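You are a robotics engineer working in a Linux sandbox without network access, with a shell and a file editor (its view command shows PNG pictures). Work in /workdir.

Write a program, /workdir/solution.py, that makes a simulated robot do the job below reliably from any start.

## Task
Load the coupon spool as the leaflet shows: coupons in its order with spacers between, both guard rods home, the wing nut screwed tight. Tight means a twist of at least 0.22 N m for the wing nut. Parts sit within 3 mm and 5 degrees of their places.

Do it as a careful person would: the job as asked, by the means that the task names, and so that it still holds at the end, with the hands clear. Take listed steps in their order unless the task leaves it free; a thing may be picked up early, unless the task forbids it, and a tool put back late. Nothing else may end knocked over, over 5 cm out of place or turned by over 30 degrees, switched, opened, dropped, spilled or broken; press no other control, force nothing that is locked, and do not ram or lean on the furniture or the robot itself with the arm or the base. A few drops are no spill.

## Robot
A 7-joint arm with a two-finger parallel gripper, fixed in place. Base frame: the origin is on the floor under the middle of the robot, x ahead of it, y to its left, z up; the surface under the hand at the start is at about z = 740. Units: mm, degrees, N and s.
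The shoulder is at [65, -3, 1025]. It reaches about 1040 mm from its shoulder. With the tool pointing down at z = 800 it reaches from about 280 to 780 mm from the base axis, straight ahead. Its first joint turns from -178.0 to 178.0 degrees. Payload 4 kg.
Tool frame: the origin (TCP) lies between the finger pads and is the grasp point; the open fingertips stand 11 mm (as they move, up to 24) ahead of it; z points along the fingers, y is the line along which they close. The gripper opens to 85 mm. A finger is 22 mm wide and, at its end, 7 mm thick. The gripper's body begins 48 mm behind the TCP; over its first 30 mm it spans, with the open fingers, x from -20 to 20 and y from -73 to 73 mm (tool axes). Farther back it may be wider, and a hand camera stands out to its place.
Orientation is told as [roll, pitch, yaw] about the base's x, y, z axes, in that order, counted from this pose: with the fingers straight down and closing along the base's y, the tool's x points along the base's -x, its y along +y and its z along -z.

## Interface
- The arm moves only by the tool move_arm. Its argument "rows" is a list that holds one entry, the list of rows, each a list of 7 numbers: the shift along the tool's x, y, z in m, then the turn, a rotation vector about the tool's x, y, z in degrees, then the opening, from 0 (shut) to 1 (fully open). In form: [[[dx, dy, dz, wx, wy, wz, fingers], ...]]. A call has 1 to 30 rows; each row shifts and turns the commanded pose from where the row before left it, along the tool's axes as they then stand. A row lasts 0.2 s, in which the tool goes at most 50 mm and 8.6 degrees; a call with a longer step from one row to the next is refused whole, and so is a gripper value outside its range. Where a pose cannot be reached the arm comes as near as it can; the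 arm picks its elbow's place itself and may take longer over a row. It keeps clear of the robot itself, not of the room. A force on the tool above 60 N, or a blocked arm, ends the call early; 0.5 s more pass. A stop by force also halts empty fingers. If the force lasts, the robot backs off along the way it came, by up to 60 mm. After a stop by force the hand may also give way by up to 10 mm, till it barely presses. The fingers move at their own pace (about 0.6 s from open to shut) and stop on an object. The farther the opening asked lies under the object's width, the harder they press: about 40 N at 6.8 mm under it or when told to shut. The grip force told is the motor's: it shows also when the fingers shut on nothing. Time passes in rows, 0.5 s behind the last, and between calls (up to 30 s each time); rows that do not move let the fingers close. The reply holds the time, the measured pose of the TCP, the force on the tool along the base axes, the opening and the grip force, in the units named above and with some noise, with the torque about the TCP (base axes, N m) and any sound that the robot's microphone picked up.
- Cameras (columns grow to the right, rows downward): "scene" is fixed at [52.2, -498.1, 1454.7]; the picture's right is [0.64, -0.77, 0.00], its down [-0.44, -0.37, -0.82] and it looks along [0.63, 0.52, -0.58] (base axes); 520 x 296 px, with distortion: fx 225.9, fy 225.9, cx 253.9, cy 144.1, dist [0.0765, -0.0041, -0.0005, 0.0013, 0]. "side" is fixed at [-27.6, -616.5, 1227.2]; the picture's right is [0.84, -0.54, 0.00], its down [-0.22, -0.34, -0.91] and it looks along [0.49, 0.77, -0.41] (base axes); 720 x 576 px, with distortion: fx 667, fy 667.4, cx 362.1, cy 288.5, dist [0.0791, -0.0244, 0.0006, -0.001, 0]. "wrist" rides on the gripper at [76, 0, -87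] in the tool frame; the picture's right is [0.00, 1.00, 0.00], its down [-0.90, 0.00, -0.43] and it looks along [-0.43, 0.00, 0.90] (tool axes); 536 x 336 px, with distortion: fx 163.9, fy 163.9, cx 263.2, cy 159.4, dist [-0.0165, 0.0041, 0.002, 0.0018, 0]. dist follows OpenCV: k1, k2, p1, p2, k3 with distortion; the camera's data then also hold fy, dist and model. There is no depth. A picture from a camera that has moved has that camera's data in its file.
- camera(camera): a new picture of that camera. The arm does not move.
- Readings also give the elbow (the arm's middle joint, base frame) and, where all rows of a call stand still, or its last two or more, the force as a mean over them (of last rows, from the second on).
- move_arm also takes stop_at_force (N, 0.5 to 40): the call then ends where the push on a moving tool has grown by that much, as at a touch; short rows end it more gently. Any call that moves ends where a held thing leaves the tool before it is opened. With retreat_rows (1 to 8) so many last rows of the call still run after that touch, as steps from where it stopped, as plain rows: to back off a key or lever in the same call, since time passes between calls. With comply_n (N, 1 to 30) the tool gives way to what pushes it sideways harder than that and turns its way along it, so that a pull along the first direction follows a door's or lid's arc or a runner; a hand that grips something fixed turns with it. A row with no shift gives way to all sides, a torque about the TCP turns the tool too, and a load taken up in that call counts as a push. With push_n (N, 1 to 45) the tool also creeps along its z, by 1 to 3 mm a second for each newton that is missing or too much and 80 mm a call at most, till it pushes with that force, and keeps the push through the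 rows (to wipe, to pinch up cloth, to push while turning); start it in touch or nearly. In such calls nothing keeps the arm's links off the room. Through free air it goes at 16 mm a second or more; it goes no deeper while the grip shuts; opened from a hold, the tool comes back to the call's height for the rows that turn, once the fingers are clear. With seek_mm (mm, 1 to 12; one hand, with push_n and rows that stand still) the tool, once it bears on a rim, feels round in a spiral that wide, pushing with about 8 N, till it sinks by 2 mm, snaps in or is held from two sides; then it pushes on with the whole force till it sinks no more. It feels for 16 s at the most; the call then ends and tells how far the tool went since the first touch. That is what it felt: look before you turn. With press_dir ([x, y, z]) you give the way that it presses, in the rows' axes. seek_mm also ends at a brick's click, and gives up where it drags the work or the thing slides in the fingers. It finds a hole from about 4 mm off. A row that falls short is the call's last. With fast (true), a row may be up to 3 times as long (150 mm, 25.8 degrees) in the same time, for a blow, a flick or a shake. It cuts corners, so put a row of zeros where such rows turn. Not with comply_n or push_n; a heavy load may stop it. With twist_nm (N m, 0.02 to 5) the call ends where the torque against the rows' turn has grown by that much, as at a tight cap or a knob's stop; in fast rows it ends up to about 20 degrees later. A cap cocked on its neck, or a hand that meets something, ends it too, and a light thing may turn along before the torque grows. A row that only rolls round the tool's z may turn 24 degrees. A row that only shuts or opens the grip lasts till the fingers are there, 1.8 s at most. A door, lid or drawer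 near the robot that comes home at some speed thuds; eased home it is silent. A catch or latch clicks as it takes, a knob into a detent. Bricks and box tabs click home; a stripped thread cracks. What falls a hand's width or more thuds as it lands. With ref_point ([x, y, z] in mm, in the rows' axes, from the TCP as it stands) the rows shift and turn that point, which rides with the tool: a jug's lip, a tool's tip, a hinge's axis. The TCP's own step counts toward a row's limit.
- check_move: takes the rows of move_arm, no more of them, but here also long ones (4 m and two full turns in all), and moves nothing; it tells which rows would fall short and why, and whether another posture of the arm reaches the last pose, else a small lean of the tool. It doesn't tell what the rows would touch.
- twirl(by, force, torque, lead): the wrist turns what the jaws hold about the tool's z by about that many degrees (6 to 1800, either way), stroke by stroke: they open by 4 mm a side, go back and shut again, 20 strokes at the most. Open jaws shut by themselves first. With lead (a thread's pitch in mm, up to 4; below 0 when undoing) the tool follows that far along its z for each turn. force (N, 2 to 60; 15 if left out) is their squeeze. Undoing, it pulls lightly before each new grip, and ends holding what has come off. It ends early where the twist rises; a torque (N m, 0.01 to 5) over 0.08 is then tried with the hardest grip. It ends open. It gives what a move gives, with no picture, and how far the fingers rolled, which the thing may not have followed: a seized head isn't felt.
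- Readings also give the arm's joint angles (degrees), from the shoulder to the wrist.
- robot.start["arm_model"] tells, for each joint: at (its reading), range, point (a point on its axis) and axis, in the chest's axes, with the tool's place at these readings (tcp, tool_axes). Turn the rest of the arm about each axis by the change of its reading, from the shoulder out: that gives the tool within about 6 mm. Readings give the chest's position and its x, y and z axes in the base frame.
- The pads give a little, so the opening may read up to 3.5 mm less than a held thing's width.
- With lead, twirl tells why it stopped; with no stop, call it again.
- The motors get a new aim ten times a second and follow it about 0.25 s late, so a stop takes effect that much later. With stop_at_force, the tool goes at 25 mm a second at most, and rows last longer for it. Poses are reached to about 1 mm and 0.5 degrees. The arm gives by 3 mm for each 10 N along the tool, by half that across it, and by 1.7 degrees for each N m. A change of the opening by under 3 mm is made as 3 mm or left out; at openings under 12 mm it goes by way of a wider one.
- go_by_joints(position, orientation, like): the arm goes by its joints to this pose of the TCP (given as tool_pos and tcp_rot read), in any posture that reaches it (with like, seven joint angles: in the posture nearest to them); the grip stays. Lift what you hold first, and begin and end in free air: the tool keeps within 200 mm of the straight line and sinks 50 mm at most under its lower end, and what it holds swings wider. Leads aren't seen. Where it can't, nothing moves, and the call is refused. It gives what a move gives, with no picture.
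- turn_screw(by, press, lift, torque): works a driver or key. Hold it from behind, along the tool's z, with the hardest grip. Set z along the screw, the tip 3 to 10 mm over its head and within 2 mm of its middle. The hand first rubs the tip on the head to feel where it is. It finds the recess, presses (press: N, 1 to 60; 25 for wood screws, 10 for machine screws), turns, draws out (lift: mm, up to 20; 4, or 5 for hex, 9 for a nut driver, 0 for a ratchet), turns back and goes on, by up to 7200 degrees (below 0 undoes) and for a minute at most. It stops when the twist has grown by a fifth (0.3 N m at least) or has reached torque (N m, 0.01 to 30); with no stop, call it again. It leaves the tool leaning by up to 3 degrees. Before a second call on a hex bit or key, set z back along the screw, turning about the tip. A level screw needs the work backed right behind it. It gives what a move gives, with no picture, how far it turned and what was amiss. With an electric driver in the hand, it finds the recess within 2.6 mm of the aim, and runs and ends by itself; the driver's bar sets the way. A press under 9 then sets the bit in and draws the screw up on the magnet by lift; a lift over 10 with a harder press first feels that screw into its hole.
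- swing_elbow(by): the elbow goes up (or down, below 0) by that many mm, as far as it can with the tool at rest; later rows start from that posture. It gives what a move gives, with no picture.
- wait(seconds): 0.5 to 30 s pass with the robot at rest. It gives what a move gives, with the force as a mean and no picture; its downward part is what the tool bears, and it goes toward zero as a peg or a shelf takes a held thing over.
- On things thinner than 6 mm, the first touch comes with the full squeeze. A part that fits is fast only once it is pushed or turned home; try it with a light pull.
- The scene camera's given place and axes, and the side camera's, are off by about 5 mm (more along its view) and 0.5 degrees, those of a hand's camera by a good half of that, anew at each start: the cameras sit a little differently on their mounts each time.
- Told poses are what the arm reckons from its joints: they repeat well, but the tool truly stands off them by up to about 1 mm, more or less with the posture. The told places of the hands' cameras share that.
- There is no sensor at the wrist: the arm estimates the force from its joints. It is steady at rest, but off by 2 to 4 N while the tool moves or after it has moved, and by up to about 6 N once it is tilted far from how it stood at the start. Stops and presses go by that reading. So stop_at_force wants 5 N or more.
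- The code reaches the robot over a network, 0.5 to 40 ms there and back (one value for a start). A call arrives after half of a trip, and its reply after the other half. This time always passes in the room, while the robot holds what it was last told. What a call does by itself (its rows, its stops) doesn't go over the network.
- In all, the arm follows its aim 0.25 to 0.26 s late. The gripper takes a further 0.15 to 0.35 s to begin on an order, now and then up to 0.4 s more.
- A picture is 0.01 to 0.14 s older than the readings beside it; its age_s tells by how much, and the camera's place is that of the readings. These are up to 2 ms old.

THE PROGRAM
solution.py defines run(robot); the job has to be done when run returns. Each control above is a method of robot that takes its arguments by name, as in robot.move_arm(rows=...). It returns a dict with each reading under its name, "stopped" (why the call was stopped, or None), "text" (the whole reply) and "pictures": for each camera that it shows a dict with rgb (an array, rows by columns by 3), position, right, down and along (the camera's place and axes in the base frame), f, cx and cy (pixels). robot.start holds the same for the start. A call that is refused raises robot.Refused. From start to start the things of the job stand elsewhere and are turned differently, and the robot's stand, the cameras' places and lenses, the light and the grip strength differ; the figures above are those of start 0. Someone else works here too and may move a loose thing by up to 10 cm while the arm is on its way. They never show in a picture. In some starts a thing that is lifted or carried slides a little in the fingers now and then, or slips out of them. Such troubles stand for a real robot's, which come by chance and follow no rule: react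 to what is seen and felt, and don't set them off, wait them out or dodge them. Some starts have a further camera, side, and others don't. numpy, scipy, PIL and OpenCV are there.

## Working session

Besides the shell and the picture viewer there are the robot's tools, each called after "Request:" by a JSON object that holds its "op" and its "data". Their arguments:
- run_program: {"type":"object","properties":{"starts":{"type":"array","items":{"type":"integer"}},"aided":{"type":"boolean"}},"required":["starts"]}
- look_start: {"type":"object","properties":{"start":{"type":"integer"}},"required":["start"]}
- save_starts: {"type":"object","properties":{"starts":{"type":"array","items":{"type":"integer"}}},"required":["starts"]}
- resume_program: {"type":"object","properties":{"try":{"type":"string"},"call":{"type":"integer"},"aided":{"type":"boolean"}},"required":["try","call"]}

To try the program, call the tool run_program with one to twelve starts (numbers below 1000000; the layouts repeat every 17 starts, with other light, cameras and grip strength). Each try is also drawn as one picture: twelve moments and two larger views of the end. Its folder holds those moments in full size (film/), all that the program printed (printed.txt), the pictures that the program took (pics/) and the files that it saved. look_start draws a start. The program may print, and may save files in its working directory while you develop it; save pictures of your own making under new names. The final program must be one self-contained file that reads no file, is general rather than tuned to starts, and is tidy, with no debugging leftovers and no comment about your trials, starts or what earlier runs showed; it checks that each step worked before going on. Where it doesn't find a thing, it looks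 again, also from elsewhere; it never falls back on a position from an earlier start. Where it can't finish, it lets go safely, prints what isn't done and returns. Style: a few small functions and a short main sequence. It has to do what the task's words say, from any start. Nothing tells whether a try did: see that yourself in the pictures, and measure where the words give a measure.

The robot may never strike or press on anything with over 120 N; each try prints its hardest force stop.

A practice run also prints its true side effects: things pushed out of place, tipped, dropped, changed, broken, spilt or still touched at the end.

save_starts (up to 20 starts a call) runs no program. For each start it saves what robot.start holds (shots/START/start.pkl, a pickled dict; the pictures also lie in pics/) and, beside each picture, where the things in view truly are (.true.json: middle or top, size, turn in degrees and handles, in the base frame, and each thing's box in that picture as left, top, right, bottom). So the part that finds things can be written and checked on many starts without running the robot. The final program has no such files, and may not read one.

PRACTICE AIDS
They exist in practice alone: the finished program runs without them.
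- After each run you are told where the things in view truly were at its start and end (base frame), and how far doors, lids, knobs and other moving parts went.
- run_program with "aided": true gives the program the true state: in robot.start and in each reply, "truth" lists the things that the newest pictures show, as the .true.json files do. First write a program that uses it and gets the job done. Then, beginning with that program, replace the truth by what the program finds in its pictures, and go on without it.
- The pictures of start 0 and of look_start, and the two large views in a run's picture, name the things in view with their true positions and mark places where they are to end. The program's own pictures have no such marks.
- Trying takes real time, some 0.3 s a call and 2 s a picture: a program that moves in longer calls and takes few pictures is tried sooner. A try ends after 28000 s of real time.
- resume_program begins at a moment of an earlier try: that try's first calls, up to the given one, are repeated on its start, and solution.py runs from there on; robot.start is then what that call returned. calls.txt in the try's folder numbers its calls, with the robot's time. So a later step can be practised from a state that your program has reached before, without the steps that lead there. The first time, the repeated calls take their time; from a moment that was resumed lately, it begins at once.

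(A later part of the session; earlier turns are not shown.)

Request:
{"op": "run_program", "data": {"starts": [85,88,89,90,91,92,97,98,101,93,99,100], "aided": true}}

```text
start 85: the program ran to its end; ended at 937 s after 658 calls; force stops 0; side effects: none; picture: runs/036_start85/film.png
truly, at the start (base frame, mm): spool base middle [475.0, 111.0, 817.0], turned -95.0 degrees; copper disc coupon middle [442.0, 294.0, 764.0], turned 98.0 degrees; spool spacer middle [302.0, 62.0, 747.0], turned 104.0 degrees; scaled disc coupon middle [554.0, 397.0, 764.0], turned 98.0 degrees; spool spacer middle [364.0, 30.0, 747.0], turned 80.0 degrees; brass disc coupon middle [388.0, 373.0, 764.0], turned 98.0 degrees; spool spacer middle [283.0, -127.0, 747.0], turned 113.0 degrees; coated disc coupon middle [525.0, 305.0, 764.0], turned 98.0 degrees; spool spacer middle [288.0, -57.0, 747.0], turned 94.0 degrees; aluminium disc coupon middle [471.0, 385.0, 764.0], turned 98.0 degrees; spool spacer middle [424.0, -128.0, 747.0], turned -120.0 degrees; top bar middle [572.0, 23.0, 745.0], turned -94.0 degrees; guard rod middle [499.0, -121.0, 818.0], turned 80.0 degrees; guard rod middle [489.0, -180.0, 818.0], turned 80.0 degrees; wing nut middle [425.0, -26.0, 752.0], turned -6.0 degrees; coupon peg board middle [477.0, 342.0, 754.0], turned -82.0 degrees
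truly, at the end (base frame, mm): spool base middle [475.0, 111.0, 817.0], turned -96.0 degrees; copper disc coupon middle [474.0, 110.0, 773.0], turned 72.0 degrees; spool spacer middle [475.0, 110.0, 783.0], turned 99.0 degrees; scaled disc coupon middle [475.0, 110.0, 792.0], turned 66.0 degrees; spool spacer middle [475.0, 111.0, 801.0], turned 126.0 degrees; brass disc coupon middle [474.0, 111.0, 811.0], turned 60.0 degrees; spool spacer middle [475.0, 111.0, 858.0], turned 151.0 degrees; coated disc coupon middle [475.0, 111.0, 830.0], turned 74.0 degrees; spool spacer middle [475.0, 111.0, 839.0], turned 117.0 degrees; aluminium disc coupon middle [474.0, 111.0, 849.0], turned 58.0 degrees; spool spacer middle [474.0, 110.0, 820.0], turned 54.0 degrees; top bar middle [475.0, 110.0, 870.0], turned -97.0 degrees; guard rod middle [467.0, 51.0, 819.0], turned 95.0 degrees; guard rod middle [482.0, 170.0, 819.0], turned 129.0 degrees; wing nut middle [475.0, 111.0, 887.0], turned -34.0 degrees; coupon peg board middle [477.0, 342.0, 754.0], turned -82.0 degrees
Trouble with the spacer: the spacer is not where it was
The spool is loaded and its nut is tight.

start 88: the program ran to its end; ended at 823 s after 614 calls; force stops 0; side effects: none; picture: runs/036_start88/film.png
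truly, at the start (base frame, mm): spool base middle [406.0, 428.0, 817.0], turned -136.0 degrees; copper disc coupon middle [149.0, 476.0, 764.0], turned 150.0 degrees; spool spacer middle [313.0, 133.0, 747.0], turned -68.0 degrees; scaled disc coupon middle [137.0, 628.0, 764.0], turned 150.0 degrees; spool spacer middle [397.0, 264.0, 747.0], turned 147.0 degrees; brass disc coupon middle [53.0, 483.0, 764.0], turned 150.0 degrees; spool spacer middle [518.0, 192.0, 747.0], turned -50.0 degrees; coated disc coupon middle [191.0, 549.0, 764.0], turned 150.0 degrees; spool spacer middle [444.0, 241.0, 747.0], turned 119.0 degrees; aluminium disc coupon middle [95.0, 555.0, 764.0], turned 150.0 degrees; spool spacer middle [406.0, 133.0, 747.0], turned -157.0 degrees; top bar middle [277.0, 301.0, 745.0], turned 93.0 degrees; guard rod middle [597.0, 279.0, 818.0], turned 163.0 degrees; guard rod middle [654.0, 262.0, 818.0], turned 163.0 degrees; wing nut middle [492.0, 361.0, 752.0], turned 25.0 degrees; coupon peg board middle [132.0, 534.0, 754.0], turned -30.0 degrees
truly, at the end (base frame, mm): spool base middle [406.0, 427.0, 817.0], turned -141.0 degrees; copper disc coupon middle [405.0, 428.0, 773.0], turned 110.0 degrees; spool spacer middle [405.0, 427.0, 858.0], turned -62.0 degrees; scaled disc coupon middle [406.0, 427.0, 792.0], turned 113.0 degrees; spool spacer middle [405.0, 427.0, 783.0], turned 177.0 degrees; brass disc coupon middle [405.0, 427.0, 811.0], turned 97.0 degrees; spool spacer middle [406.0, 428.0, 820.0], turned -26.0 degrees; coated disc coupon middle [406.0, 427.0, 830.0], turned 113.0 degrees; spool spacer middle [405.0, 427.0, 801.0], turned 126.0 degrees; aluminium disc coupon middle [405.0, 427.0, 849.0], turned 95.0 degrees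; spool spacer middle [405.0, 427.0, 839.0], turned -138.0 degrees; top bar middle [405.0, 427.0, 870.0], turned 38.0 degrees; guard rod middle [453.0, 465.0, 819.0], turned 171.0 degrees; guard rod middle [359.0, 390.0, 819.0], turned -172.0 degrees; wing nut middle [406.0, 427.0, 887.0], turned -83.0 degrees; leaflet middle [536.0, 638.0, 873.0], turned -39.0 degrees
The spool is loaded and its nut is tight.

start 89: the program ran to its end; ended at 835 s after 614 calls; force stops 0; side effects: none; picture: runs/036_start89/film.png
truly, at the start (base frame, mm): spool base middle [561.0, 392.0, 817.0], turned -123.0 degrees; copper disc coupon middle [288.0, 478.0, 764.0], turned 120.0 degrees; spool spacer middle [438.0, 220.0, 747.0], turned -108.0 degrees; scaled disc coupon middle [353.0, 617.0, 764.0], turned 120.0 degrees; spool spacer middle [493.0, 144.0, 747.0], turned 111.0 degrees; brass disc coupon middle [208.0, 531.0, 764.0], turned 120.0 degrees; spool spacer middle [553.0, 111.0, 747.0], turned 102.0 degrees; coated disc coupon middle [360.0, 521.0, 764.0], turned 120.0 degrees; spool spacer middle [546.0, 166.0, 747.0], turned 141.0 degrees; aluminium disc coupon middle [281.0, 574.0, 764.0], turned 120.0 degrees; spool spacer middle [574.0, 222.0, 747.0], turned 155.0 degrees; top bar middle [410.0, 417.0, 745.0], turned 41.0 degrees; guard rod middle [695.0, 209.0, 818.0], turned 116.0 degrees; guard rod middle [721.0, 155.0, 818.0], turned 116.0 degrees; wing nut middle [668.0, 348.0, 752.0], turned 9.0 degrees; rod holder middle [706.0, 182.0, 760.0], turned -64.0 degrees
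truly, at the end (base frame, mm): spool base middle [559.0, 394.0, 817.0], turned -131.0 degrees; copper disc coupon middle [559.0, 394.0, 773.0], turned 93.0 degrees; spool spacer middle [559.0, 394.0, 801.0], turned -114.0 degrees; scaled disc coupon middle [559.0, 394.0, 792.0], turned 92.0 degrees; spool spacer middle [559.0, 393.0, 839.0], turned 125.0 degrees; brass disc coupon middle [559.0, 393.0, 811.0], turned 77.0 degrees; spool spacer middle [559.0, 394.0, 858.0], turned 119.0 degrees; coated disc coupon middle [560.0, 394.0, 830.0], turned 92.0 degrees; spool spacer middle [559.0, 394.0, 820.0], turned 127.0 degrees; aluminium disc coupon middle [559.0, 394.0, 849.0], turned 76.0 degrees; spool spacer middle [559.0, 394.0, 783.0], turned 151.0 degrees; top bar middle [559.0, 394.0, 870.0], turned 48.0 degrees; guard rod middle [519.0, 349.0, 819.0], turned 134.0 degrees; guard rod middle [599.0, 439.0, 819.0], turned 139.0 degrees; wing nut middle [559.0, 394.0, 887.0], turned -102.0 degrees; leaflet middle [693.0, 653.0, 873.0], turned -45.0 degrees
The spool is loaded and its nut is tight.

start 90: the program ran to its end; ended at 843 s after 622 calls; force stops 0; side effects: none; picture: runs/036_start90/film.png
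truly, at the start (base frame, mm): spool base middle [502.0, 430.0, 817.0], turned -55.0 degrees; copper disc coupon middle [228.0, 476.0, 764.0], turned 141.0 degrees; spool spacer middle [451.0, 272.0, 747.0], turned 122.0 degrees; scaled disc coupon middle [241.0, 628.0, 764.0], turned 141.0 degrees; spool spacer middle [659.0, 198.0, 747.0], turned -173.0 degrees; brass disc coupon middle [135.0, 498.0, 764.0], turned 141.0 degrees; spool spacer middle [533.0, 138.0, 747.0], turned 124.0 degrees; coated disc coupon middle [281.0, 542.0, 764.0], turned 141.0 degrees; spool spacer middle [483.0, 317.0, 747.0], turned 98.0 degrees; aluminium disc coupon middle [188.0, 563.0, 764.0], turned 141.0 degrees; spool spacer middle [508.0, 241.0, 747.0], turned 147.0 degrees; top bar middle [307.0, 319.0, 745.0], turned 121.0 degrees; guard rod middle [655.0, 390.0, 818.0], turned 154.0 degrees; guard rod middle [709.0, 365.0, 818.0], turned 154.0 degrees; wing nut middle [568.0, 268.0, 752.0], turned 30.0 degrees
truly, at the end (base frame, mm): spool base middle [502.0, 431.0, 817.0], turned -65.0 degrees; copper disc coupon middle [502.0, 431.0, 773.0], turned 98.0 degrees; spool spacer middle [503.0, 431.0, 801.0], turned 126.0 degrees; scaled disc coupon middle [502.0, 431.0, 792.0], turned 100.0 degrees; spool spacer middle [502.0, 431.0, 839.0], turned -146.0 degrees; brass disc coupon middle [503.0, 430.0, 811.0], turned 95.0 degrees; spool spacer middle [501.0, 431.0, 858.0], turned 149.0 degrees; coated disc coupon middle [502.0, 432.0, 830.0], turned 101.0 degrees; spool spacer middle [503.0, 431.0, 783.0], turned 101.0 degrees; aluminium disc coupon middle [501.0, 431.0, 849.0], turned 102.0 degrees; spool spacer middle [502.0, 431.0, 820.0], turned 163.0 degrees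; top bar middle [502.0, 431.0, 870.0], turned 114.0 degrees; guard rod middle [528.0, 377.0, 819.0], turned 150.0 degrees; guard rod middle [477.0, 486.0, 819.0], turned 171.0 degrees; wing nut middle [502.0, 431.0, 887.0], turned -97.0 degrees; rod holder middle [680.0, 377.0, 760.0], turned -26.0 degrees
The spool is loaded and its nut is tight.

start 91: the program ran to its end; ended at 854 s after 614 calls; force stops 0; side effects: none; picture: runs/036_start91/film.png
truly, at the start (base frame, mm): spool base middle [452.0, 173.0, 817.0], turned -173.0 degrees; copper disc coupon middle [470.0, 339.0, 764.0], turned 91.0 degrees; spool spacer middle [301.0, -50.0, 747.0], turned 93.0 degrees; scaled disc coupon middle [594.0, 428.0, 764.0], turned 91.0 degrees; spool spacer middle [271.0, -118.0, 747.0], turned 173.0 degrees; brass disc coupon middle [426.0, 424.0, 764.0], turned 91.0 degrees; spool spacer middle [319.0, -101.0, 747.0], turned 64.0 degrees; coated disc coupon middle [554.0, 341.0, 764.0], turned 91.0 degrees; spool spacer middle [422.0, -59.0, 747.0], turned 73.0 degrees; aluminium disc coupon middle [510.0, 426.0, 764.0], turned 91.0 degrees; spool spacer middle [375.0, -87.0, 747.0], turned 147.0 degrees; top bar middle [398.0, 20.0, 745.0], turned 177.0 degrees; guard rod middle [479.0, -139.0, 818.0], turned 69.0 degrees; guard rod middle [458.0, -195.0, 818.0], turned 69.0 degrees; wing nut middle [558.0, -5.0, 752.0], turned -5.0 degrees; leaflet middle [708.0, 29.0, 873.0], turned -86.0 degrees
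truly, at the end (base frame, mm): spool base middle [452.0, 173.0, 817.0], turned -173.0 degrees; copper disc coupon middle [452.0, 174.0, 773.0], turned 65.0 degrees; spool spacer middle [452.0, 174.0, 801.0], turned 139.0 degrees; scaled disc coupon middle [451.0, 173.0, 792.0], turned 71.0 degrees; spool spacer middle [452.0, 173.0, 858.0], turned -135.0 degrees; brass disc coupon middle [452.0, 173.0, 811.0], turned 64.0 degrees; spool spacer middle [452.0, 174.0, 839.0], turned 99.0 degrees; coated disc coupon middle [452.0, 174.0, 830.0], turned 80.0 degrees; spool spacer middle [451.0, 174.0, 783.0], turned 116.0 degrees; aluminium disc coupon middle [452.0, 174.0, 849.0], turned 67.0 degrees; spool spacer middle [451.0, 173.0, 820.0], turned 172.0 degrees; top bar middle [452.0, 174.0, 870.0], turned -174.0 degrees; guard rod middle [512.0, 180.0, 819.0], turned 111.0 degrees; guard rod middle [393.0, 167.0, 819.0], turned 107.0 degrees; wing nut middle [452.0, 173.0, 887.0], turned -99.0 degrees; coupon peg board middle [511.0, 383.0, 754.0], turned -89.0 degrees
The spool is loaded and its nut is tight.

start 92: the program ran to its end; ended at 876 s after 637 calls; force stops 0; side effects: none; picture: runs/036_start92/film.png
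truly, at the start (base frame, mm): spool base middle [405.0, 550.0, 817.0], turned 60.0 degrees; copper disc coupon middle [278.0, 611.0, 764.0], turned 149.0 degrees; spool spacer middle [354.0, 325.0, 747.0], turned -152.0 degrees; scaled disc coupon middle [270.0, 763.0, 764.0], turned 149.0 degrees; spool spacer middle [529.0, 271.0, 747.0], turned 135.0 degrees; brass disc coupon middle [183.0, 620.0, 764.0], turned 149.0 degrees; spool spacer middle [407.0, 190.0, 747.0], turned 116.0 degrees; coated disc coupon middle [322.0, 682.0, 764.0], turned 149.0 degrees; spool spacer middle [334.0, 282.0, 747.0], turned 152.0 degrees; aluminium disc coupon middle [227.0, 691.0, 764.0], turned 149.0 degrees; spool spacer middle [419.0, 323.0, 747.0], turned 136.0 degrees; top bar middle [275.0, 413.0, 745.0], turned 6.0 degrees; guard rod middle [585.0, 394.0, 818.0], turned 125.0 degrees; guard rod middle [619.0, 345.0, 818.0], turned 125.0 degrees; wing nut middle [495.0, 400.0, 752.0], turned 15.0 degrees; coupon peg board middle [263.0, 669.0, 754.0], turned -31.0 degrees
truly, at the end (base frame, mm): spool base middle [406.0, 550.0, 817.0], turned 55.0 degrees; copper disc coupon middle [406.0, 550.0, 773.0], turned 124.0 degrees; spool spacer middle [405.0, 550.0, 801.0], turned -141.0 degrees; scaled disc coupon middle [406.0, 549.0, 792.0], turned 129.0 degrees; spool spacer middle [406.0, 550.0, 839.0], turned 173.0 degrees; brass disc coupon middle [406.0, 550.0, 811.0], turned 128.0 degrees; spool spacer middle [406.0, 550.0, 858.0], turned 141.0 degrees; coated disc coupon middle [406.0, 550.0, 830.0], turned 129.0 degrees; spool spacer middle [407.0, 549.0, 820.0], turned 157.0 degrees; aluminium disc coupon middle [407.0, 550.0, 849.0], turned 126.0 degrees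; spool spacer middle [406.0, 550.0, 783.0], turned 142.0 degrees; top bar middle [406.0, 550.0, 870.0], turned 55.0 degrees; guard rod middle [371.0, 501.0, 819.0], turned 142.0 degrees; guard rod middle [441.0, 599.0, 819.0], turned 145.0 degrees; wing nut middle [406.0, 550.0, 887.0], turned -82.0 degrees; coupon peg board middle [263.0, 669.0, 754.0], turned -31.0 degrees
The spool is loaded and its nut is tight.

start 97: the program ran to its end; ended at 918 s after 658 calls; force stops 0; side effects: none; picture: runs/036_start97/film.png
truly, at the start (base frame, mm): spool base middle [501.0, 475.0, 817.0], turned 30.0 degrees; copper disc coupon middle [259.0, 564.0, 764.0], turned 120.0 degrees; spool spacer middle [522.0, 353.0, 747.0], turned -21.0 degrees; scaled disc coupon middle [324.0, 702.0, 764.0], turned 120.0 degrees; spool spacer middle [475.0, 201.0, 747.0], turned 157.0 degrees; brass disc coupon middle [179.0, 617.0, 764.0], turned 120.0 degrees; spool spacer middle [636.0, 204.0, 747.0], turned 149.0 degrees; coated disc coupon middle [331.0, 606.0, 764.0], turned 120.0 degrees; spool spacer middle [457.0, 248.0, 747.0], turned 156.0 degrees; aluminium disc coupon middle [252.0, 659.0, 764.0], turned 120.0 degrees; spool spacer middle [549.0, 234.0, 747.0], turned 154.0 degrees; top bar middle [339.0, 349.0, 745.0], turned 139.0 degrees; guard rod middle [643.0, 356.0, 818.0], turned 109.0 degrees; guard rod middle [662.0, 299.0, 818.0], turned 109.0 degrees; wing nut middle [540.0, 296.0, 752.0], turned 27.0 degrees
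truly, at the end (base frame, mm): spool base middle [500.0, 475.0, 817.0], turned 24.0 degrees; copper disc coupon middle [500.0, 476.0, 773.0], turned 88.0 degrees; spool spacer middle [500.0, 475.0, 783.0], turned -80.0 degrees; scaled disc coupon middle [500.0, 476.0, 792.0], turned 83.0 degrees; spool spacer middle [499.0, 475.0, 839.0], turned 164.0 degrees; brass disc coupon middle [499.0, 475.0, 811.0], turned 84.0 degrees; spool spacer middle [499.0, 476.0, 858.0], turned 156.0 degrees; coated disc coupon middle [500.0, 476.0, 830.0], turned 96.0 degrees; spool spacer middle [500.0, 475.0, 801.0], turned 129.0 degrees; aluminium disc coupon middle [499.0, 476.0, 849.0], turned 82.0 degrees; spool spacer middle [500.0, 475.0, 820.0], turned 156.0 degrees; top bar middle [500.0, 476.0, 870.0], turned 23.0 degrees; guard rod middle [555.0, 499.0, 819.0], turned 115.0 degrees; guard rod middle [445.0, 452.0, 819.0], turned 125.0 degrees; wing nut middle [500.0, 475.0, 887.0], turned -98.0 degrees; leaflet middle [571.0, 723.0, 873.0], turned -46.0 degrees
Trouble with the copper: the arm was stopped: stopped in row 3: the arm was blocked (arm near the robot's body); the commanded pose is now the measured one
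Trouble with the copper: the arm was stopped: stopped in row 3: the arm was blocked (arm near the robot's body); the commanded pose is now the measured one
Trouble with the spacer: the spacer is not where it was
The spool is loaded and its nut is tight.

start 98: the program did not end by itself; ended at 797 s after 586 calls; force stops 0; side effects: cs nut is still touched; picture: runs/036_start98/film.png
truly, at the start (base frame, mm): spool base middle [523.0, -38.0, 817.0], turned 126.0 degrees; copper disc coupon middle [402.0, 147.0, 764.0], turned 108.0 degrees; spool spacer middle [443.0, -162.0, 747.0], turned -92.0 degrees; scaled disc coupon middle [497.0, 267.0, 764.0], turned 108.0 degrees; spool spacer middle [255.0, -169.0, 747.0], turned 92.0 degrees; brass disc coupon middle [336.0, 216.0, 764.0], turned 108.0 degrees; spool spacer middle [281.0, -222.0, 747.0], turned 57.0 degrees; coated disc coupon middle [482.0, 172.0, 764.0], turned 108.0 degrees; spool spacer middle [370.0, -164.0, 747.0], turned 128.0 degrees; aluminium disc coupon middle [416.0, 241.0, 764.0], turned 108.0 degrees; spool spacer middle [448.0, -217.0, 747.0], turned 165.0 degrees; top bar middle [318.0, -53.0, 745.0], turned 73.0 degrees; guard rod middle [611.0, -290.0, 818.0], turned 53.0 degrees; guard rod middle [574.0, -338.0, 818.0], turned 53.0 degrees; wing nut middle [539.0, -222.0, 752.0], turned 5.0 degrees; coupon peg board middle [429.0, 200.0, 754.0], turned -72.0 degrees
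truly, at the end (base frame, mm): spool base middle [523.0, -38.0, 817.0], turned 126.0 degrees; copper disc coupon middle [523.0, -37.0, 773.0], turned 70.0 degrees; spool spacer middle [523.0, -38.0, 783.0], turned -66.0 degrees; scaled disc coupon middle [523.0, -37.0, 792.0], turned 69.0 degrees; spool spacer middle [523.0, -38.0, 839.0], turned 126.0 degrees; brass disc coupon middle [523.0, -37.0, 811.0], turned 47.0 degrees; spool spacer middle [523.0, -38.0, 858.0], turned 87.0 degrees; coated disc coupon middle [523.0, -37.0, 830.0], turned 79.0 degrees; spool spacer middle [523.0, -38.0, 821.0], turned 145.0 degrees; aluminium disc coupon middle [523.0, -37.0, 849.0], turned 67.0 degrees; spool spacer middle [523.0, -38.0, 802.0], turned -169.0 degrees; top bar middle [524.0, -38.0, 870.0], turned 125.0 degrees; guard rod middle [558.0, -87.0, 820.0], turned 62.0 degrees; guard rod middle [488.0, 12.0, 820.0], turned 93.0 degrees; wing nut middle [523.0, -38.0, 887.0], turned -61.0 degrees; leaflet middle [802.0, 38.0, 873.0], turned -87.0 degrees

start 101: the program ran to its end; ended at 849 s after 614 calls; force stops 0; side effects: none; picture: runs/036_start101/film.png
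truly, at the start (base frame, mm): spool base middle [447.0, 522.0, 817.0], turned -70.0 degrees; copper disc coupon middle [229.0, 570.0, 764.0], turned 139.0 degrees; spool spacer middle [427.0, 308.0, 747.0], turned 164.0 degrees; scaled disc coupon middle [246.0, 721.0, 764.0], turned 139.0 degrees; spool spacer middle [418.0, 186.0, 747.0], turned 146.0 degrees; brass disc coupon middle [136.0, 594.0, 764.0], turned 139.0 degrees; spool spacer middle [589.0, 134.0, 747.0], turned 143.0 degrees; coated disc coupon middle [283.0, 633.0, 764.0], turned 139.0 degrees; spool spacer middle [328.0, 249.0, 747.0], turned 138.0 degrees; aluminium disc coupon middle [191.0, 658.0, 764.0], turned 139.0 degrees; spool spacer middle [481.0, 336.0, 747.0], turned 128.0 degrees; top bar middle [341.0, 397.0, 745.0], turned -156.0 degrees; guard rod middle [597.0, 306.0, 818.0], turned 164.0 degrees; guard rod middle [654.0, 289.0, 818.0], turned 164.0 degrees; wing nut middle [578.0, 419.0, 752.0], turned 36.0 degrees; coupon peg board middle [223.0, 630.0, 754.0], turned -41.0 degrees
truly, at the end (base frame, mm): spool base middle [447.0, 522.0, 817.0], turned -76.0 degrees; copper disc coupon middle [447.0, 523.0, 773.0], turned 98.0 degrees; spool spacer middle [447.0, 523.0, 801.0], turned 162.0 degrees; scaled disc coupon middle [447.0, 522.0, 792.0], turned 100.0 degrees; spool spacer middle [447.0, 523.0, 839.0], turned 156.0 degrees; brass disc coupon middle [447.0, 523.0, 811.0], turned 103.0 degrees; spool spacer middle [447.0, 523.0, 858.0], turned 163.0 degrees; coated disc coupon middle [447.0, 523.0, 830.0], turned 101.0 degrees; spool spacer middle [447.0, 522.0, 820.0], turned 130.0 degrees; aluminium disc coupon middle [447.0, 523.0, 849.0], turned 103.0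 degrees; spool spacer middle [446.0, 523.0, 783.0], turned 133.0 degrees; top bar middle [447.0, 523.0, 870.0], turned -77.0 degrees; guard rod middle [461.0, 464.0, 819.0], turned 178.0 degrees; guard rod middle [433.0, 581.0, 819.0], turned -166.0 degrees; wing nut middle [447.0, 522.0, 887.0], turned -92.0 degrees; leaflet middle [644.0, 648.0, 873.0], turned -37.0 degrees
The spool is loaded and its nut is tight.

start 93: the program ran to its end; ended at 885 s after 628 calls; force stops 0; side effects: none; picture: runs/036_start93/film.png
truly, at the start (base frame, mm): spool base middle [443.0, 397.0, 817.0], turned 164.0 degrees; copper disc coupon middle [248.0, 487.0, 764.0], turned 113.0 degrees; spool spacer middle [368.0, 177.0, 747.0], turned 134.0 degrees; scaled disc coupon middle [331.0, 615.0, 764.0], turned 113.0 degrees; spool spacer middle [419.0, 217.0, 747.0], turned 109.0 degrees; brass disc coupon middle [176.0, 550.0, 764.0], turned 113.0 degrees; spool spacer middle [545.0, 81.0, 747.0], turned 162.0 degrees; coated disc coupon middle [325.0, 519.0, 764.0], turned 113.0 degrees; spool spacer middle [428.0, 159.0, 747.0], turned 108.0 degrees; aluminium disc coupon middle [254.0, 582.0, 764.0], turned 113.0 degrees; spool spacer middle [499.0, 100.0, 747.0], turned 52.0 degrees; top bar middle [294.0, 265.0, 745.0], turned -61.0 degrees; guard rod middle [661.0, 310.0, 818.0], turned 145.0 degrees; guard rod middle [710.0, 276.0, 818.0], turned 145.0 degrees; wing nut middle [564.0, 320.0, 749.0], turned -24.0 degrees; coupon peg board middle [270.0, 543.0, 754.0], turned -67.0 degrees
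truly, at the end (base frame, mm): spool base middle [444.0, 398.0, 817.0], turned 158.0 degrees; copper disc coupon middle [444.0, 398.0, 773.0], turned 86.0 degrees; spool spacer middle [444.0, 397.0, 801.0], turned -171.0 degrees; scaled disc coupon middle [443.0, 397.0, 792.0], turned 94.0 degrees; spool spacer middle [443.0, 397.0, 783.0], turned 119.0 degrees; brass disc coupon middle [443.0, 397.0, 811.0], turned 69.0 degrees; spool spacer middle [444.0, 397.0, 858.0], turned -177.0 degrees; coated disc coupon middle [444.0, 398.0, 830.0], turned 90.0 degrees; spool spacer middle [443.0, 398.0, 820.0], turned 114.0 degrees; aluminium disc coupon middle [443.0, 397.0, 849.0], turned 71.0 degrees; spool spacer middle [444.0, 397.0, 839.0], turned 70.0 degrees; top bar middle [444.0, 398.0, 870.0], turned 157.0 degrees; guard rod middle [499.0, 375.0, 819.0], turned 160.0 degrees; guard rod middle [388.0, 420.0, 819.0], turned 158.0 degrees; wing nut middle [444.0, 398.0, 887.0], turned 81.0 degrees; leaflet middle [645.0, 615.0, 873.0], turned -47.0 degrees
The spool is loaded and its nut is tight.

start 99: the program ran to its end; ended at 880 s after 627 calls; force stops 0; side effects: none; picture: runs/036_start99/film.png
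truly, at the start (base frame, mm): spool base middle [420.0, 415.0, 817.0], turned 119.0 degrees; copper disc coupon middle [259.0, 515.0, 764.0], turned 143.0 degrees; spool spacer middle [379.0, 243.0, 747.0], turned 103.0 degrees; scaled disc coupon middle [267.0, 668.0, 764.0], turned 143.0 degrees; spool spacer middle [378.0, 175.0, 747.0], turned -54.0 degrees; brass disc coupon middle [165.0, 534.0, 764.0], turned 143.0 degrees; spool spacer middle [602.0, 103.0, 747.0], turned 126.0 degrees; coated disc coupon middle [310.0, 582.0, 764.0], turned 143.0 degrees; spool spacer middle [419.0, 191.0, 747.0], turned -133.0 degrees; aluminium disc coupon middle [216.0, 601.0, 764.0], turned 143.0 degrees; spool spacer middle [623.0, 175.0, 747.0], turned 150.0 degrees; top bar middle [154.0, 378.0, 745.0], turned 141.0 degrees; guard rod middle [684.0, 319.0, 818.0], turned 115.0 degrees; guard rod middle [710.0, 264.0, 818.0], turned 115.0 degrees; wing nut middle [560.0, 230.0, 749.0], turned -173.0 degrees; coupon peg board middle [250.0, 575.0, 754.0], turned -37.0 degrees
truly, at the end (base frame, mm): spool base middle [420.0, 414.0, 817.0], turned 115.0 degrees; copper disc coupon middle [419.0, 414.0, 773.0], turned 102.0 degrees; spool spacer middle [420.0, 414.0, 783.0], turned 101.0 degrees; scaled disc coupon middle [420.0, 414.0, 792.0], turned 102.0 degrees; spool spacer middle [419.0, 414.0, 820.0], turned -53.0 degrees; brass disc coupon middle [419.0, 414.0, 811.0], turned 102.0 degrees; spool spacer middle [419.0, 415.0, 858.0], turned 150.0 degrees; coated disc coupon middle [419.0, 415.0, 830.0], turned 122.0 degrees; spool spacer middle [419.0, 414.0, 801.0], turned -124.0 degrees; aluminium disc coupon middle [419.0, 415.0, 849.0], turned 102.0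 degrees; spool spacer middle [419.0, 415.0, 839.0], turned 173.0 degrees; top bar middle [420.0, 414.0, 870.0], turned 115.0 degrees; guard rod middle [445.0, 360.0, 819.0], turned 130.0 degrees; guard rod middle [394.0, 469.0, 819.0], turned 146.0 degrees; wing nut middle [420.0, 414.0, 887.0], turned 83.0 degrees; leaflet middle [694.0, 527.0, 873.0], turned -46.0 degrees
The spool is loaded and its nut is tight.

start 100: the program ran to its end; ended at 877 s after 627 calls; force stops 0; side effects: none; picture: runs/036_start100/film.png
truly, at the start (base frame, mm): spool base middle [471.0, 432.0, 817.0], turned 23.0 degrees; copper disc coupon middle [247.0, 532.0, 764.0], turned 114.0 degrees; spool spacer middle [394.0, 155.0, 747.0], turned 103.0 degrees; scaled disc coupon middle [327.0, 662.0, 764.0], turned 114.0 degrees; spool spacer middle [488.0, 122.0, 747.0], turned 141.0 degrees; brass disc coupon middle [174.0, 593.0, 764.0], turned 114.0 degrees; spool spacer middle [566.0, 210.0, 747.0], turned 89.0 degrees; coated disc coupon middle [324.0, 566.0, 764.0], turned 114.0 degrees; spool spacer middle [465.0, 212.0, 747.0], turned 153.0 degrees; aluminium disc coupon middle [250.0, 627.0, 764.0], turned 114.0 degrees; spool spacer middle [580.0, 132.0, 747.0], turned 159.0 degrees; top bar middle [328.0, 295.0, 745.0], turned -87.0 degrees; guard rod middle [702.0, 280.0, 818.0], turned 96.0 degrees; guard rod middle [708.0, 221.0, 818.0], turned 96.0 degrees; wing nut middle [496.0, 270.0, 749.0], turned -137.0 degrees; coupon peg board middle [268.0, 588.0, 754.0], turned -66.0 degrees
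truly, at the end (base frame, mm): spool base middle [471.0, 432.0, 817.0], turned 23.0 degrees; copper disc coupon middle [470.0, 432.0, 773.0], turned 85.0 degrees; spool spacer middle [471.0, 431.0, 820.0], turned 125.0 degrees; scaled disc coupon middle [471.0, 432.0, 792.0], turned 109.0 degrees; spool spacer middle [471.0, 432.0, 839.0], turned 175.0 degrees; brass disc coupon middle [471.0, 432.0, 811.0], turned 86.0 degrees; spool spacer middle [471.0, 432.0, 802.0], turned 112.0 degrees; coated disc coupon middle [471.0, 432.0, 830.0], turned 106.0 degrees; spool spacer middle [471.0, 432.0, 783.0], turned 167.0 degrees; aluminium disc coupon middle [471.0, 432.0, 849.0], turned 86.0 degrees; spool spacer middle [471.0, 432.0, 858.0], turned -165.0 degrees; top bar middle [471.0, 432.0, 870.0], turned -158.0 degrees; guard rod middle [527.0, 455.0, 819.0], turned 124.0 degrees; guard rod middle [415.0, 409.0, 819.0], turned 125.0 degrees; wing nut middle [471.0, 432.0, 887.0], turned 94.0 degrees; leaflet middle [637.0, 619.0, 873.0], turned -48.0 degrees
The spool is loaded and its nut is tight.
```

```bash
cd /workdir; ls runs/036_start98; tail -40 runs/036_start98/log.txt; tail -20 runs/036_start98/calls.txt; cat runs/036_start98/printed.txt | tail
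```

```text
calls.txt
film
film.png
log.txt
pics
printed.txt
solution.py
state_108.pkl
state_127.pkl
state_146.pkl
state_165.pkl
state_184.pkl
state_203.pkl
state_222.pkl
state_241.pkl
state_260.pkl
state_279.pkl
state_298.pkl
state_30.pkl
state_50.pkl
state_69.pkl
state_89.pkl
[558]     mv 3  [522.6, -38.4, 902.5] [0.0, 0.2, 159.1] F [0.8, -1.9, 1.6] T 0.19 w 17.6 30.4 j [-2, 29, 5, 96, -3, 55, -14] t 766.8 
[559]     wait T [-0.05, -0.1, 0.12] F [0.9, -2.1, 1.5]
[560]   q base 0.89 at [522.09 -38.05 739.98] tilt 0.0 yaw -54.5 err [-0.92 -0.07  6.73] true tilt 0 yaw 126.0 
[560]   q bar 0.82 at [523.05 -38.6  865.45] tilt 0.0 yaw -55.8 err [-0.95 -0.6   0.46] true tilt 0 yaw 125.0 
[560] < stroke False
[561]     mv 1  [522.4, -37.8, 902.5] [0.0, 0.2, 158.5] F [0.1, -0.2, 2.8] T 0.06 w 54.4 0.1 j [-2, 29, 5, 96, -3, 55, -14] t 769.2 
[562]   q base 0.88 at [521.83 -38.19 739.98] tilt 0.0 yaw -54.4 err [-1.18 -0.21  6.73] true tilt 0 yaw 126.0 
[562]   q bar 0.83 at [522.92 -38.6  865.45] tilt 0.0 yaw -55.8 err [-1.08 -0.6   0.46] true tilt 0 yaw 125.0 
[562]   q nut 0.78 at [522.62 -38.45 875.45] tilt 0.0 yaw -16.4 err [-0.39 -0.45 -0.25] true tilt 0 yaw -17.0 
[562] > turn_bar 2.5
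[563]     mv 9  [556.1, -88.0, 920.0] [-0.1, -0.1, 124.3] F [1.9, -0.5, 2.1] T 0.15 w 54.4 0.0 j [-2, 33, 14, 86, -8, 62, -38] t 772.1 
[564]     mv 7 {'stop_at_force': 7} [556.9, -88.7, 889.8] [-0.1, 0.0, 124.3] F [1.3, -1.0, 3.0] T 0.12 w 54.4 0.1 j [-2, 35, 13, 88, -9, 58, -38] t 774.0 
[565]     mv 11  [567.4, -80.4, 889.7] [0.1, -0.1, 127.9] F [-1.4, -1.4, 2.8] T -0.03 w 54.7 1.3 j [-2, 36, 12, 86, -8, 59, -36] t 776.7 
[566]     mv 4  [560.2, -85.5, 890.0] [-0.2, -0.1, 127.9] F [1.8, 1.3, 1.1] T -0.06 w 54.4 0.0 j [-2, 35, 12, 88, -9, 58, -35] t 778.0 
[567]     mv 10  [521.9, -37.5, 932.6] [0.1, 0.0, 163.6] F [-0.8, -0.2, 2.1] T 0.13 w 54.4 0.2 j [-2, 27, 4, 93, -2, 60, -10] t 780.5 
[568]     mv 7 {'stop_at_force': 7} [522.7, -37.7, 902.6] [0.1, 0.0, 163.6] F [0.2, -0.2, 2.9] T 0.19 w 54.4 0.1 j [-2, 29, 4, 96, -2, 55, -10] t 782.4 
[569]   q base 0.91 at [522.04 -38.13 739.98] tilt 0.0 yaw -54.4 err [-0.97 -0.15  6.73] true tilt 0 yaw 126.0 
[569]   q bar 0.88 at [523.36 -38.3  865.45] tilt 0.0 yaw -54.2 err [-0.64 -0.3   0.46] true tilt 0 yaw 126.0 
[569]   q nut 0.69 at [522.71 -38.58 875.45] tilt 0.0 yaw -16.8 err [-0.29 -0.58 -0.25] true tilt 0 yaw -17.0 
[570]     mv 2  [522.8, -37.6, 902.9] [0.0, 0.0, 163.1] F [1.1, -1.1, 3.3] T 0.17 w 54.4 0.0 j [-2, 29, 4, 96, -2, 55, -10] t 783.9 
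[571]     mv 1  [522.6, -38.2, 903.0] [0.1, 0.0, 163.1] F [1.2, -1.0, 3.4] T 0.1 w 17.6 28.5 j [-2, 29, 4, 96, -2, 55, -10] t 785.2 
[571] > stroke nut bar
[572]     mv 3  [522.3, -38.0, 903.0] [0.1, 0.1, 148.3] F [-0.3, -2.1, 3.3] T 0.35 w 18.0 29.6 j [0, 29, 8, 96, -4, 55, -23] t 786.3 
[573]     wait T [-0.01, 0.25, 0.33] F [-0.5, -2.1, 3.4]
[574]   q base 0.90 at [521.95 -38.4  739.98] tilt 0.0 yaw -54.5 err [-1.06 -0.42  6.73] true tilt 0 yaw 126.0 
[574]   q bar 0.77 at [523.22 -38.46 865.45] tilt 0.0 yaw -54.1 err [-0.78 -0.46  0.46] true tilt 0 yaw 126.0 
[575]     mv 3  [522.6, -38.0, 903.0] [0.1, 0.1, 133.3] F [0.0, -1.1, 1.2] T 0.21 w 17.6 29.7 j [3, 29, 12, 96, -7, 56, -36] t 788.6 
[576]     wait T [0.01, 0.16, 0.18] F [0.0, -0.2, 1.2]
[577]   q base 0.87 at [522.24 -38.29 739.98] tilt 0.0 yaw -54.4 err [-0.77 -0.31  6.73] true tilt 0 yaw 126.0 
[577]   q bar 0.86 at [523.5  -38.98 865.45] tilt 0.0 yaw -54.3 err [-0.5  -0.98  0.46] true tilt 0 yaw 126.0 
[578]     mv 3  [522.5, -38.2, 903.0] [0.0, 0.2, 118.4] F [2.4, -2.4, 2.5] T 0.32 w 18.0 29.4 j [6, 30, 16, 96, -9, 56, -48] t 790.9 
[579]     wait T [-0.02, 0.13, 0.23] F [2.5, -2.4, 2.5]
[580]   q base 0.81 at [522.89 -38.07 739.98] tilt 0.0 yaw -54.7 err [-0.12 -0.1   6.73] true tilt 0 yaw 126.0 
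[580]   q bar 0.93 at [523.48 -39.54 865.45] tilt 0.0 yaw -54.3 err [-0.52 -1.54  0.46] true tilt 0 yaw 126.0 
[581]     mv 3  [522.5, -38.2, 903.0] [0.0, 0.1, 103.7] F [1.8, 0.1, 1.9] T 0.35 w 18.0 29.8 j [8, 30, 19, 96, -11, 56, -61] t 793.2 
[582]     wait T [-0.56, -0.01, 0.24] F [2.2, 0.3, 1.9]
[583]   q base 0.82 at [522.87 -38.09 739.98] tilt 0.0 yaw -54.6 err [-0.14 -0.12  6.73] true tilt 0 yaw 126.0 
[583]   q bar 0.83 at [522.83 -38.78 865.45] tilt 0.0 yaw -54.5 err [-1.17 -0.78  0.46] true tilt 0 yaw 126.0 
[584]     mv 3  [522.4, -38.1, 902.9] [-0.1, 0.2, 88.9] F [1.9, -1.6, 1.4] T 0.28 w 18.0 29.4 j [11, 30, 23, 96, -13, 56, -74] t 795.5 
[585]     wait T [-0.24, -0.13, 0.31] F [0.8, -0.6, 1.4]
567 780.5 s move_arm
568 782.4 s move_arm
569 782.4 s camera
570 783.9 s move_arm
571 785.2 s move_arm
572 786.3 s move_arm
573 787.3 s wait
574 787.3 s camera
575 788.6 s move_arm
576 789.6 s wait
577 789.6 s camera
578 790.9 s move_arm
579 791.9 s wait
580 791.9 s camera
581 793.2 s move_arm
582 794.2 s wait
583 794.2 s camera
584 795.5 s move_arm
585 796.5 s wait
586 796.5 s camera
```

```bash
cd /workdir; head -40 runs/036_start97/log.txt; head -20 runs/036_start97/calls.txt; wc -l src/*.py; cat dev/build.sh
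```

```text
[0] > survey 0
[1]     mv 15  [33.4, 404.9, 1078.7] [0.0, 0.8, -4.6] F [2.3, 0.7, 1.5] T 0.04 w 85.1 0.0 j [87, 13, -7, 85, 1, 81, 81] t 1.6 STOP stopped in row 3: the arm was blocked (arm near the robot's body); the commanded pose is now the measured one
[1] PRINT Trouble with the copper: the arm was stopped: stopped in row 3: the arm was blocked (arm near the robot's body); the commanded pose is now the measured one
[1] > survey 1
[2]     mv 16  [30.7, 398.6, 1077.8] [-0.1, 1.8, -8.2] F [1.2, 2.1, 0.3] T -0.17 w 85.1 0.0 j [87, 12, -7, 87, 0, 81, 78] t 2.7 STOP stopped in row 3: the arm was blocked (arm near the robot's body); the commanded pose is now the measured one
[2] PRINT Trouble with the copper: the arm was stopped: stopped in row 3: the arm was blocked (arm near the robot's body); the commanded pose is now the measured one
[2] > survey 2
[3]     mv 16  [107.5, 302.2, 1059.6] [0.0, 20.2, -98.9] F [-0.2, 0.8, -0.3] T -0.13 w 85.1 0.1 j [76, -14, -4, 119, -2, 55, 3] t 6.5 
[5]     mv 10  [291.2, 200.5, 1060.4] [0.2, 20.2, -138.9] F [1.0, 3.7, 1.8] T -0.17 w 85.1 0.1 j [58, -15, 12, 120, 6, 55, -7] t 9.0 
[7]     mv 10  [366.3, 5.3, 1059.8] [0.1, 19.8, -178.8] F [0.6, 2.2, 1.4] T -0.2 w 85.1 0.1 j [39, -17, 27, 120, 14, 57, -16] t 11.6 
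[8]     mv swing_elbow {'by': 100} [366.4, 5.5, 1059.8] [0.1, 19.8, -178.8] F [-0.3, 2.2, 1.0] T -0.22 w 85.1 0.0 j [13, -14, 9, 119, 4, 55, -4] t 13.2 
[10]     mv 10  [298.1, -192.2, 1060.3] [0.0, 19.9, 140.8] F [2.9, 1.8, 2.0] T -0.24 w 85.1 0.1 j [-6, -17, 24, 120, 12, 56, -14] t 15.7 
[11]     mv swing_elbow {'by': 100} [298.3, -192.1, 1060.2] [0.1, 19.8, 140.8] F [2.6, 1.6, 2.0] T -0.23 w 85.1 0.1 j [-6, -17, 24, 120, 12, 56, -14] t 16.6 
[13]     mv 11  [513.6, -305.1, 1059.9] [0.1, 20.2, 146.1] F [0.5, 2.1, 1.2] T -0.18 w 85.1 0.1 j [-12, 20, 32, 86, -15, 58, 12] t 19.3 
[14]     mv swing_elbow {'by': 100} [513.5, -305.0, 1060.1] [0.1, 20.2, 146.1] F [0.5, 2.3, 1.0] T -0.19 w 85.1 0.0 j [-12, 20, 32, 86, -15, 58, 12] t 20.1 
[16]     mv 10  [599.3, -84.6, 1060.9] [0.3, 20.1, 171.3] F [0.2, 0.8, 0.2] T 0.01 w 85.1 0.0 j [8, 19, 24, 85, -11, 57, 9] t 22.7 
[17]     mv swing_elbow {'by': 100} [599.3, -84.8, 1060.8] [0.3, 20.1, 171.3] F [0.3, 0.7, 0.3] T 0.01 w 85.1 0.1 j [8, 19, 24, 85, -11, 57, 9] t 23.5 
[19]     mv 10  [584.9, 151.3, 1060.3] [0.3, 20.1, -164.0] F [0.6, 1.8, 1.5] T -0.08 w 85.1 0.0 j [26, 18, 13, 85, -6, 57, 5] t 26.0 
[21]     mv 10  [472.6, 358.7, 1060.6] [0.1, 19.8, -138.9] F [0.2, 0.2, 0.3] T 0.07 w 85.1 0.1 j [44, 19, 5, 84, -2, 57, 2] t 28.6 
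[23]     mv 10  [282.1, 499.2, 1060.6] [-0.2, 19.8, -114.0] F [1.0, 0.9, -0.1] T 0.01 w 85.1 0.1 j [61, 19, -6, 84, 2, 57, -2] t 31.1 
[24] found base[504, 471, 740] board[278, 622, 740] holder[660, 333, 740] leaflet[516, 667, 740] 
[25]     mv 14  [503.8, 470.5, 940.1] [-0.1, 0.0, -37.2] F [0.1, 0.8, 0.4] T -0.01 w 85.1 0.1 j [41, 54, -17, 42, 14, 85, 90] t 41.0 
[27]     mv 18  [503.7, 471.5, 940.5] [-0.2, -0.1, -147.2] F [1.4, 0.4, 0.0] T -0.03 w 85.1 0.0 j [47, 53, 2, 43, -2, 85, -13] t 45.2 
[29]     mv 18  [503.4, 471.1, 940.2] [-0.1, -0.1, 102.7] F [1.5, 0.6, 1.1] T -0.04 w 85.1 0.0 j [55, 53, 24, 44, -19, 86, -115] t 49.4 
[30]     mv swing_elbow {'by': 100} [503.8, 471.1, 940.5] [-0.1, -0.1, 102.7] F [0.0, 1.6, 0.1] T 0.03 w 85.1 0.1 j [50, 52, 11, 44, -8, 84, -120] t 50.6 
[31] found bar[346, 352, 740] 
[31]   q base 0.94 at [500.86 474.84 740.  ] tilt 0.0 yaw 30.4 err [-0.14 -0.16  6.75] true tilt 0 yaw 30.0 
[31]   q base 0.95 at [500.86 474.84 740.  ] tilt 0.0 yaw 30.4 err [-0.14 -0.16  6.75] true tilt 0 yaw 30.0 
[31]   q base 0.92 at [500.86 474.84 740.  ] tilt 0.0 yaw 30.4 err [-0.14 -0.16  6.75] true tilt 0 yaw 30.0 
[31] found base[501, 475, 740] board[273, 622, 740] holder[650, 329, 740] leaflet[508, 664, 740] 
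[31] found copper[258, 564, 762] brass[179, 617, 762] coated[331, 606, 762] aluminium[252, 659, 762] bar[339, 349, 740] nut[540, 296, 740] spacer[636, 205, 740] spacer[522, 354, 740] spacer[549, 235, 740] spacer[456, 249, 740] spacer[475, 202, 740] scaled[325, 701, 762] rod[644, 356, 874] rod[663, 299, 874] 
[31] > fit_part copper True
[31] > confirm copper
[32]     mv 20  [500.8, 475.4, 940.5] [0.0, 0.0, -133.2] F [0.6, 0.7, 0.4] T 0.0 w 85.1 0.0 j [43, 54, -12, 42, 10, 85, -4] t 74.6 
[33]   q base 0.95 at [500.79 474.86 740.  ] tilt 0.0 yaw 30.5 err [-0.21 -0.14  6.75] true tilt 0 yaw 30.0 
[33]   q copper 0.24 at [499.91 472.01 770.5 ] tilt 0.0 yaw 30.9 err [240.91 -91.99   9.01] true tilt 0 yaw 120.0 
[34]     mv 16  [500.7, 474.9, 940.4] [0.4, -0.1, -43.0] F [1.9, 1.2, 0.4] T -0.14 w 85.1 0.0 j [38, 55, -30, 43, 24, 86, 79] t 78.5 
[35]     mv swing_elbow {'by': 100} [500.7, 474.9, 940.3] [0.3, -0.1, -43.0] F [2.1, 1.5, -0.2] T -0.13 w 85.1 0.1 j [38, 55, -29, 43, 24, 86, 80] t 79.8 
[36]   q base 0.88 at [501.11 474.62 740.  ] tilt 0.0 yaw 30.4 err [ 0.12 -0.38  6.75] true tilt 0 yaw 30.0 
[36]   q copper 0.20 at [499.13 476.03 770.5 ] tilt 0.0 yaw 30.7 err [240.13 -87.97   9.01] true tilt 0 yaw 120.0 
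1 1.6 s move_arm
2 2.7 s move_arm
3 6.5 s move_arm
4 6.5 s camera
5 9.0 s move_arm
6 9.0 s camera
7 11.6 s move_arm
8 13.2 s swing_elbow
9 13.2 s camera
10 15.7 s move_arm
11 16.6 s swing_elbow
12 16.6 s camera
13 19.3 s move_arm
14 20.1 s swing_elbow
15 20.1 s camera
16 22.7 s move_arm
17 23.5 s swing_elbow
18 23.5 s camera
19 26.0 s move_arm
20 26.0 s camera
  256 src/a_geom.py
  186 src/b_view.py
  133 src/c_arm.py
  128 src/d_map.py
  229 src/e_plan.py
  419 src/f_steps.py
 1351 total
#!/bin/bash
# build.sh [dev files...]
cd /workdir; cat src/*.py > solution.py
for f in "$@"; do echo >> solution.py; cat dev/$f.py >> solution.py; done
python3 -m py_compile solution.py && wc -l solution.py
```

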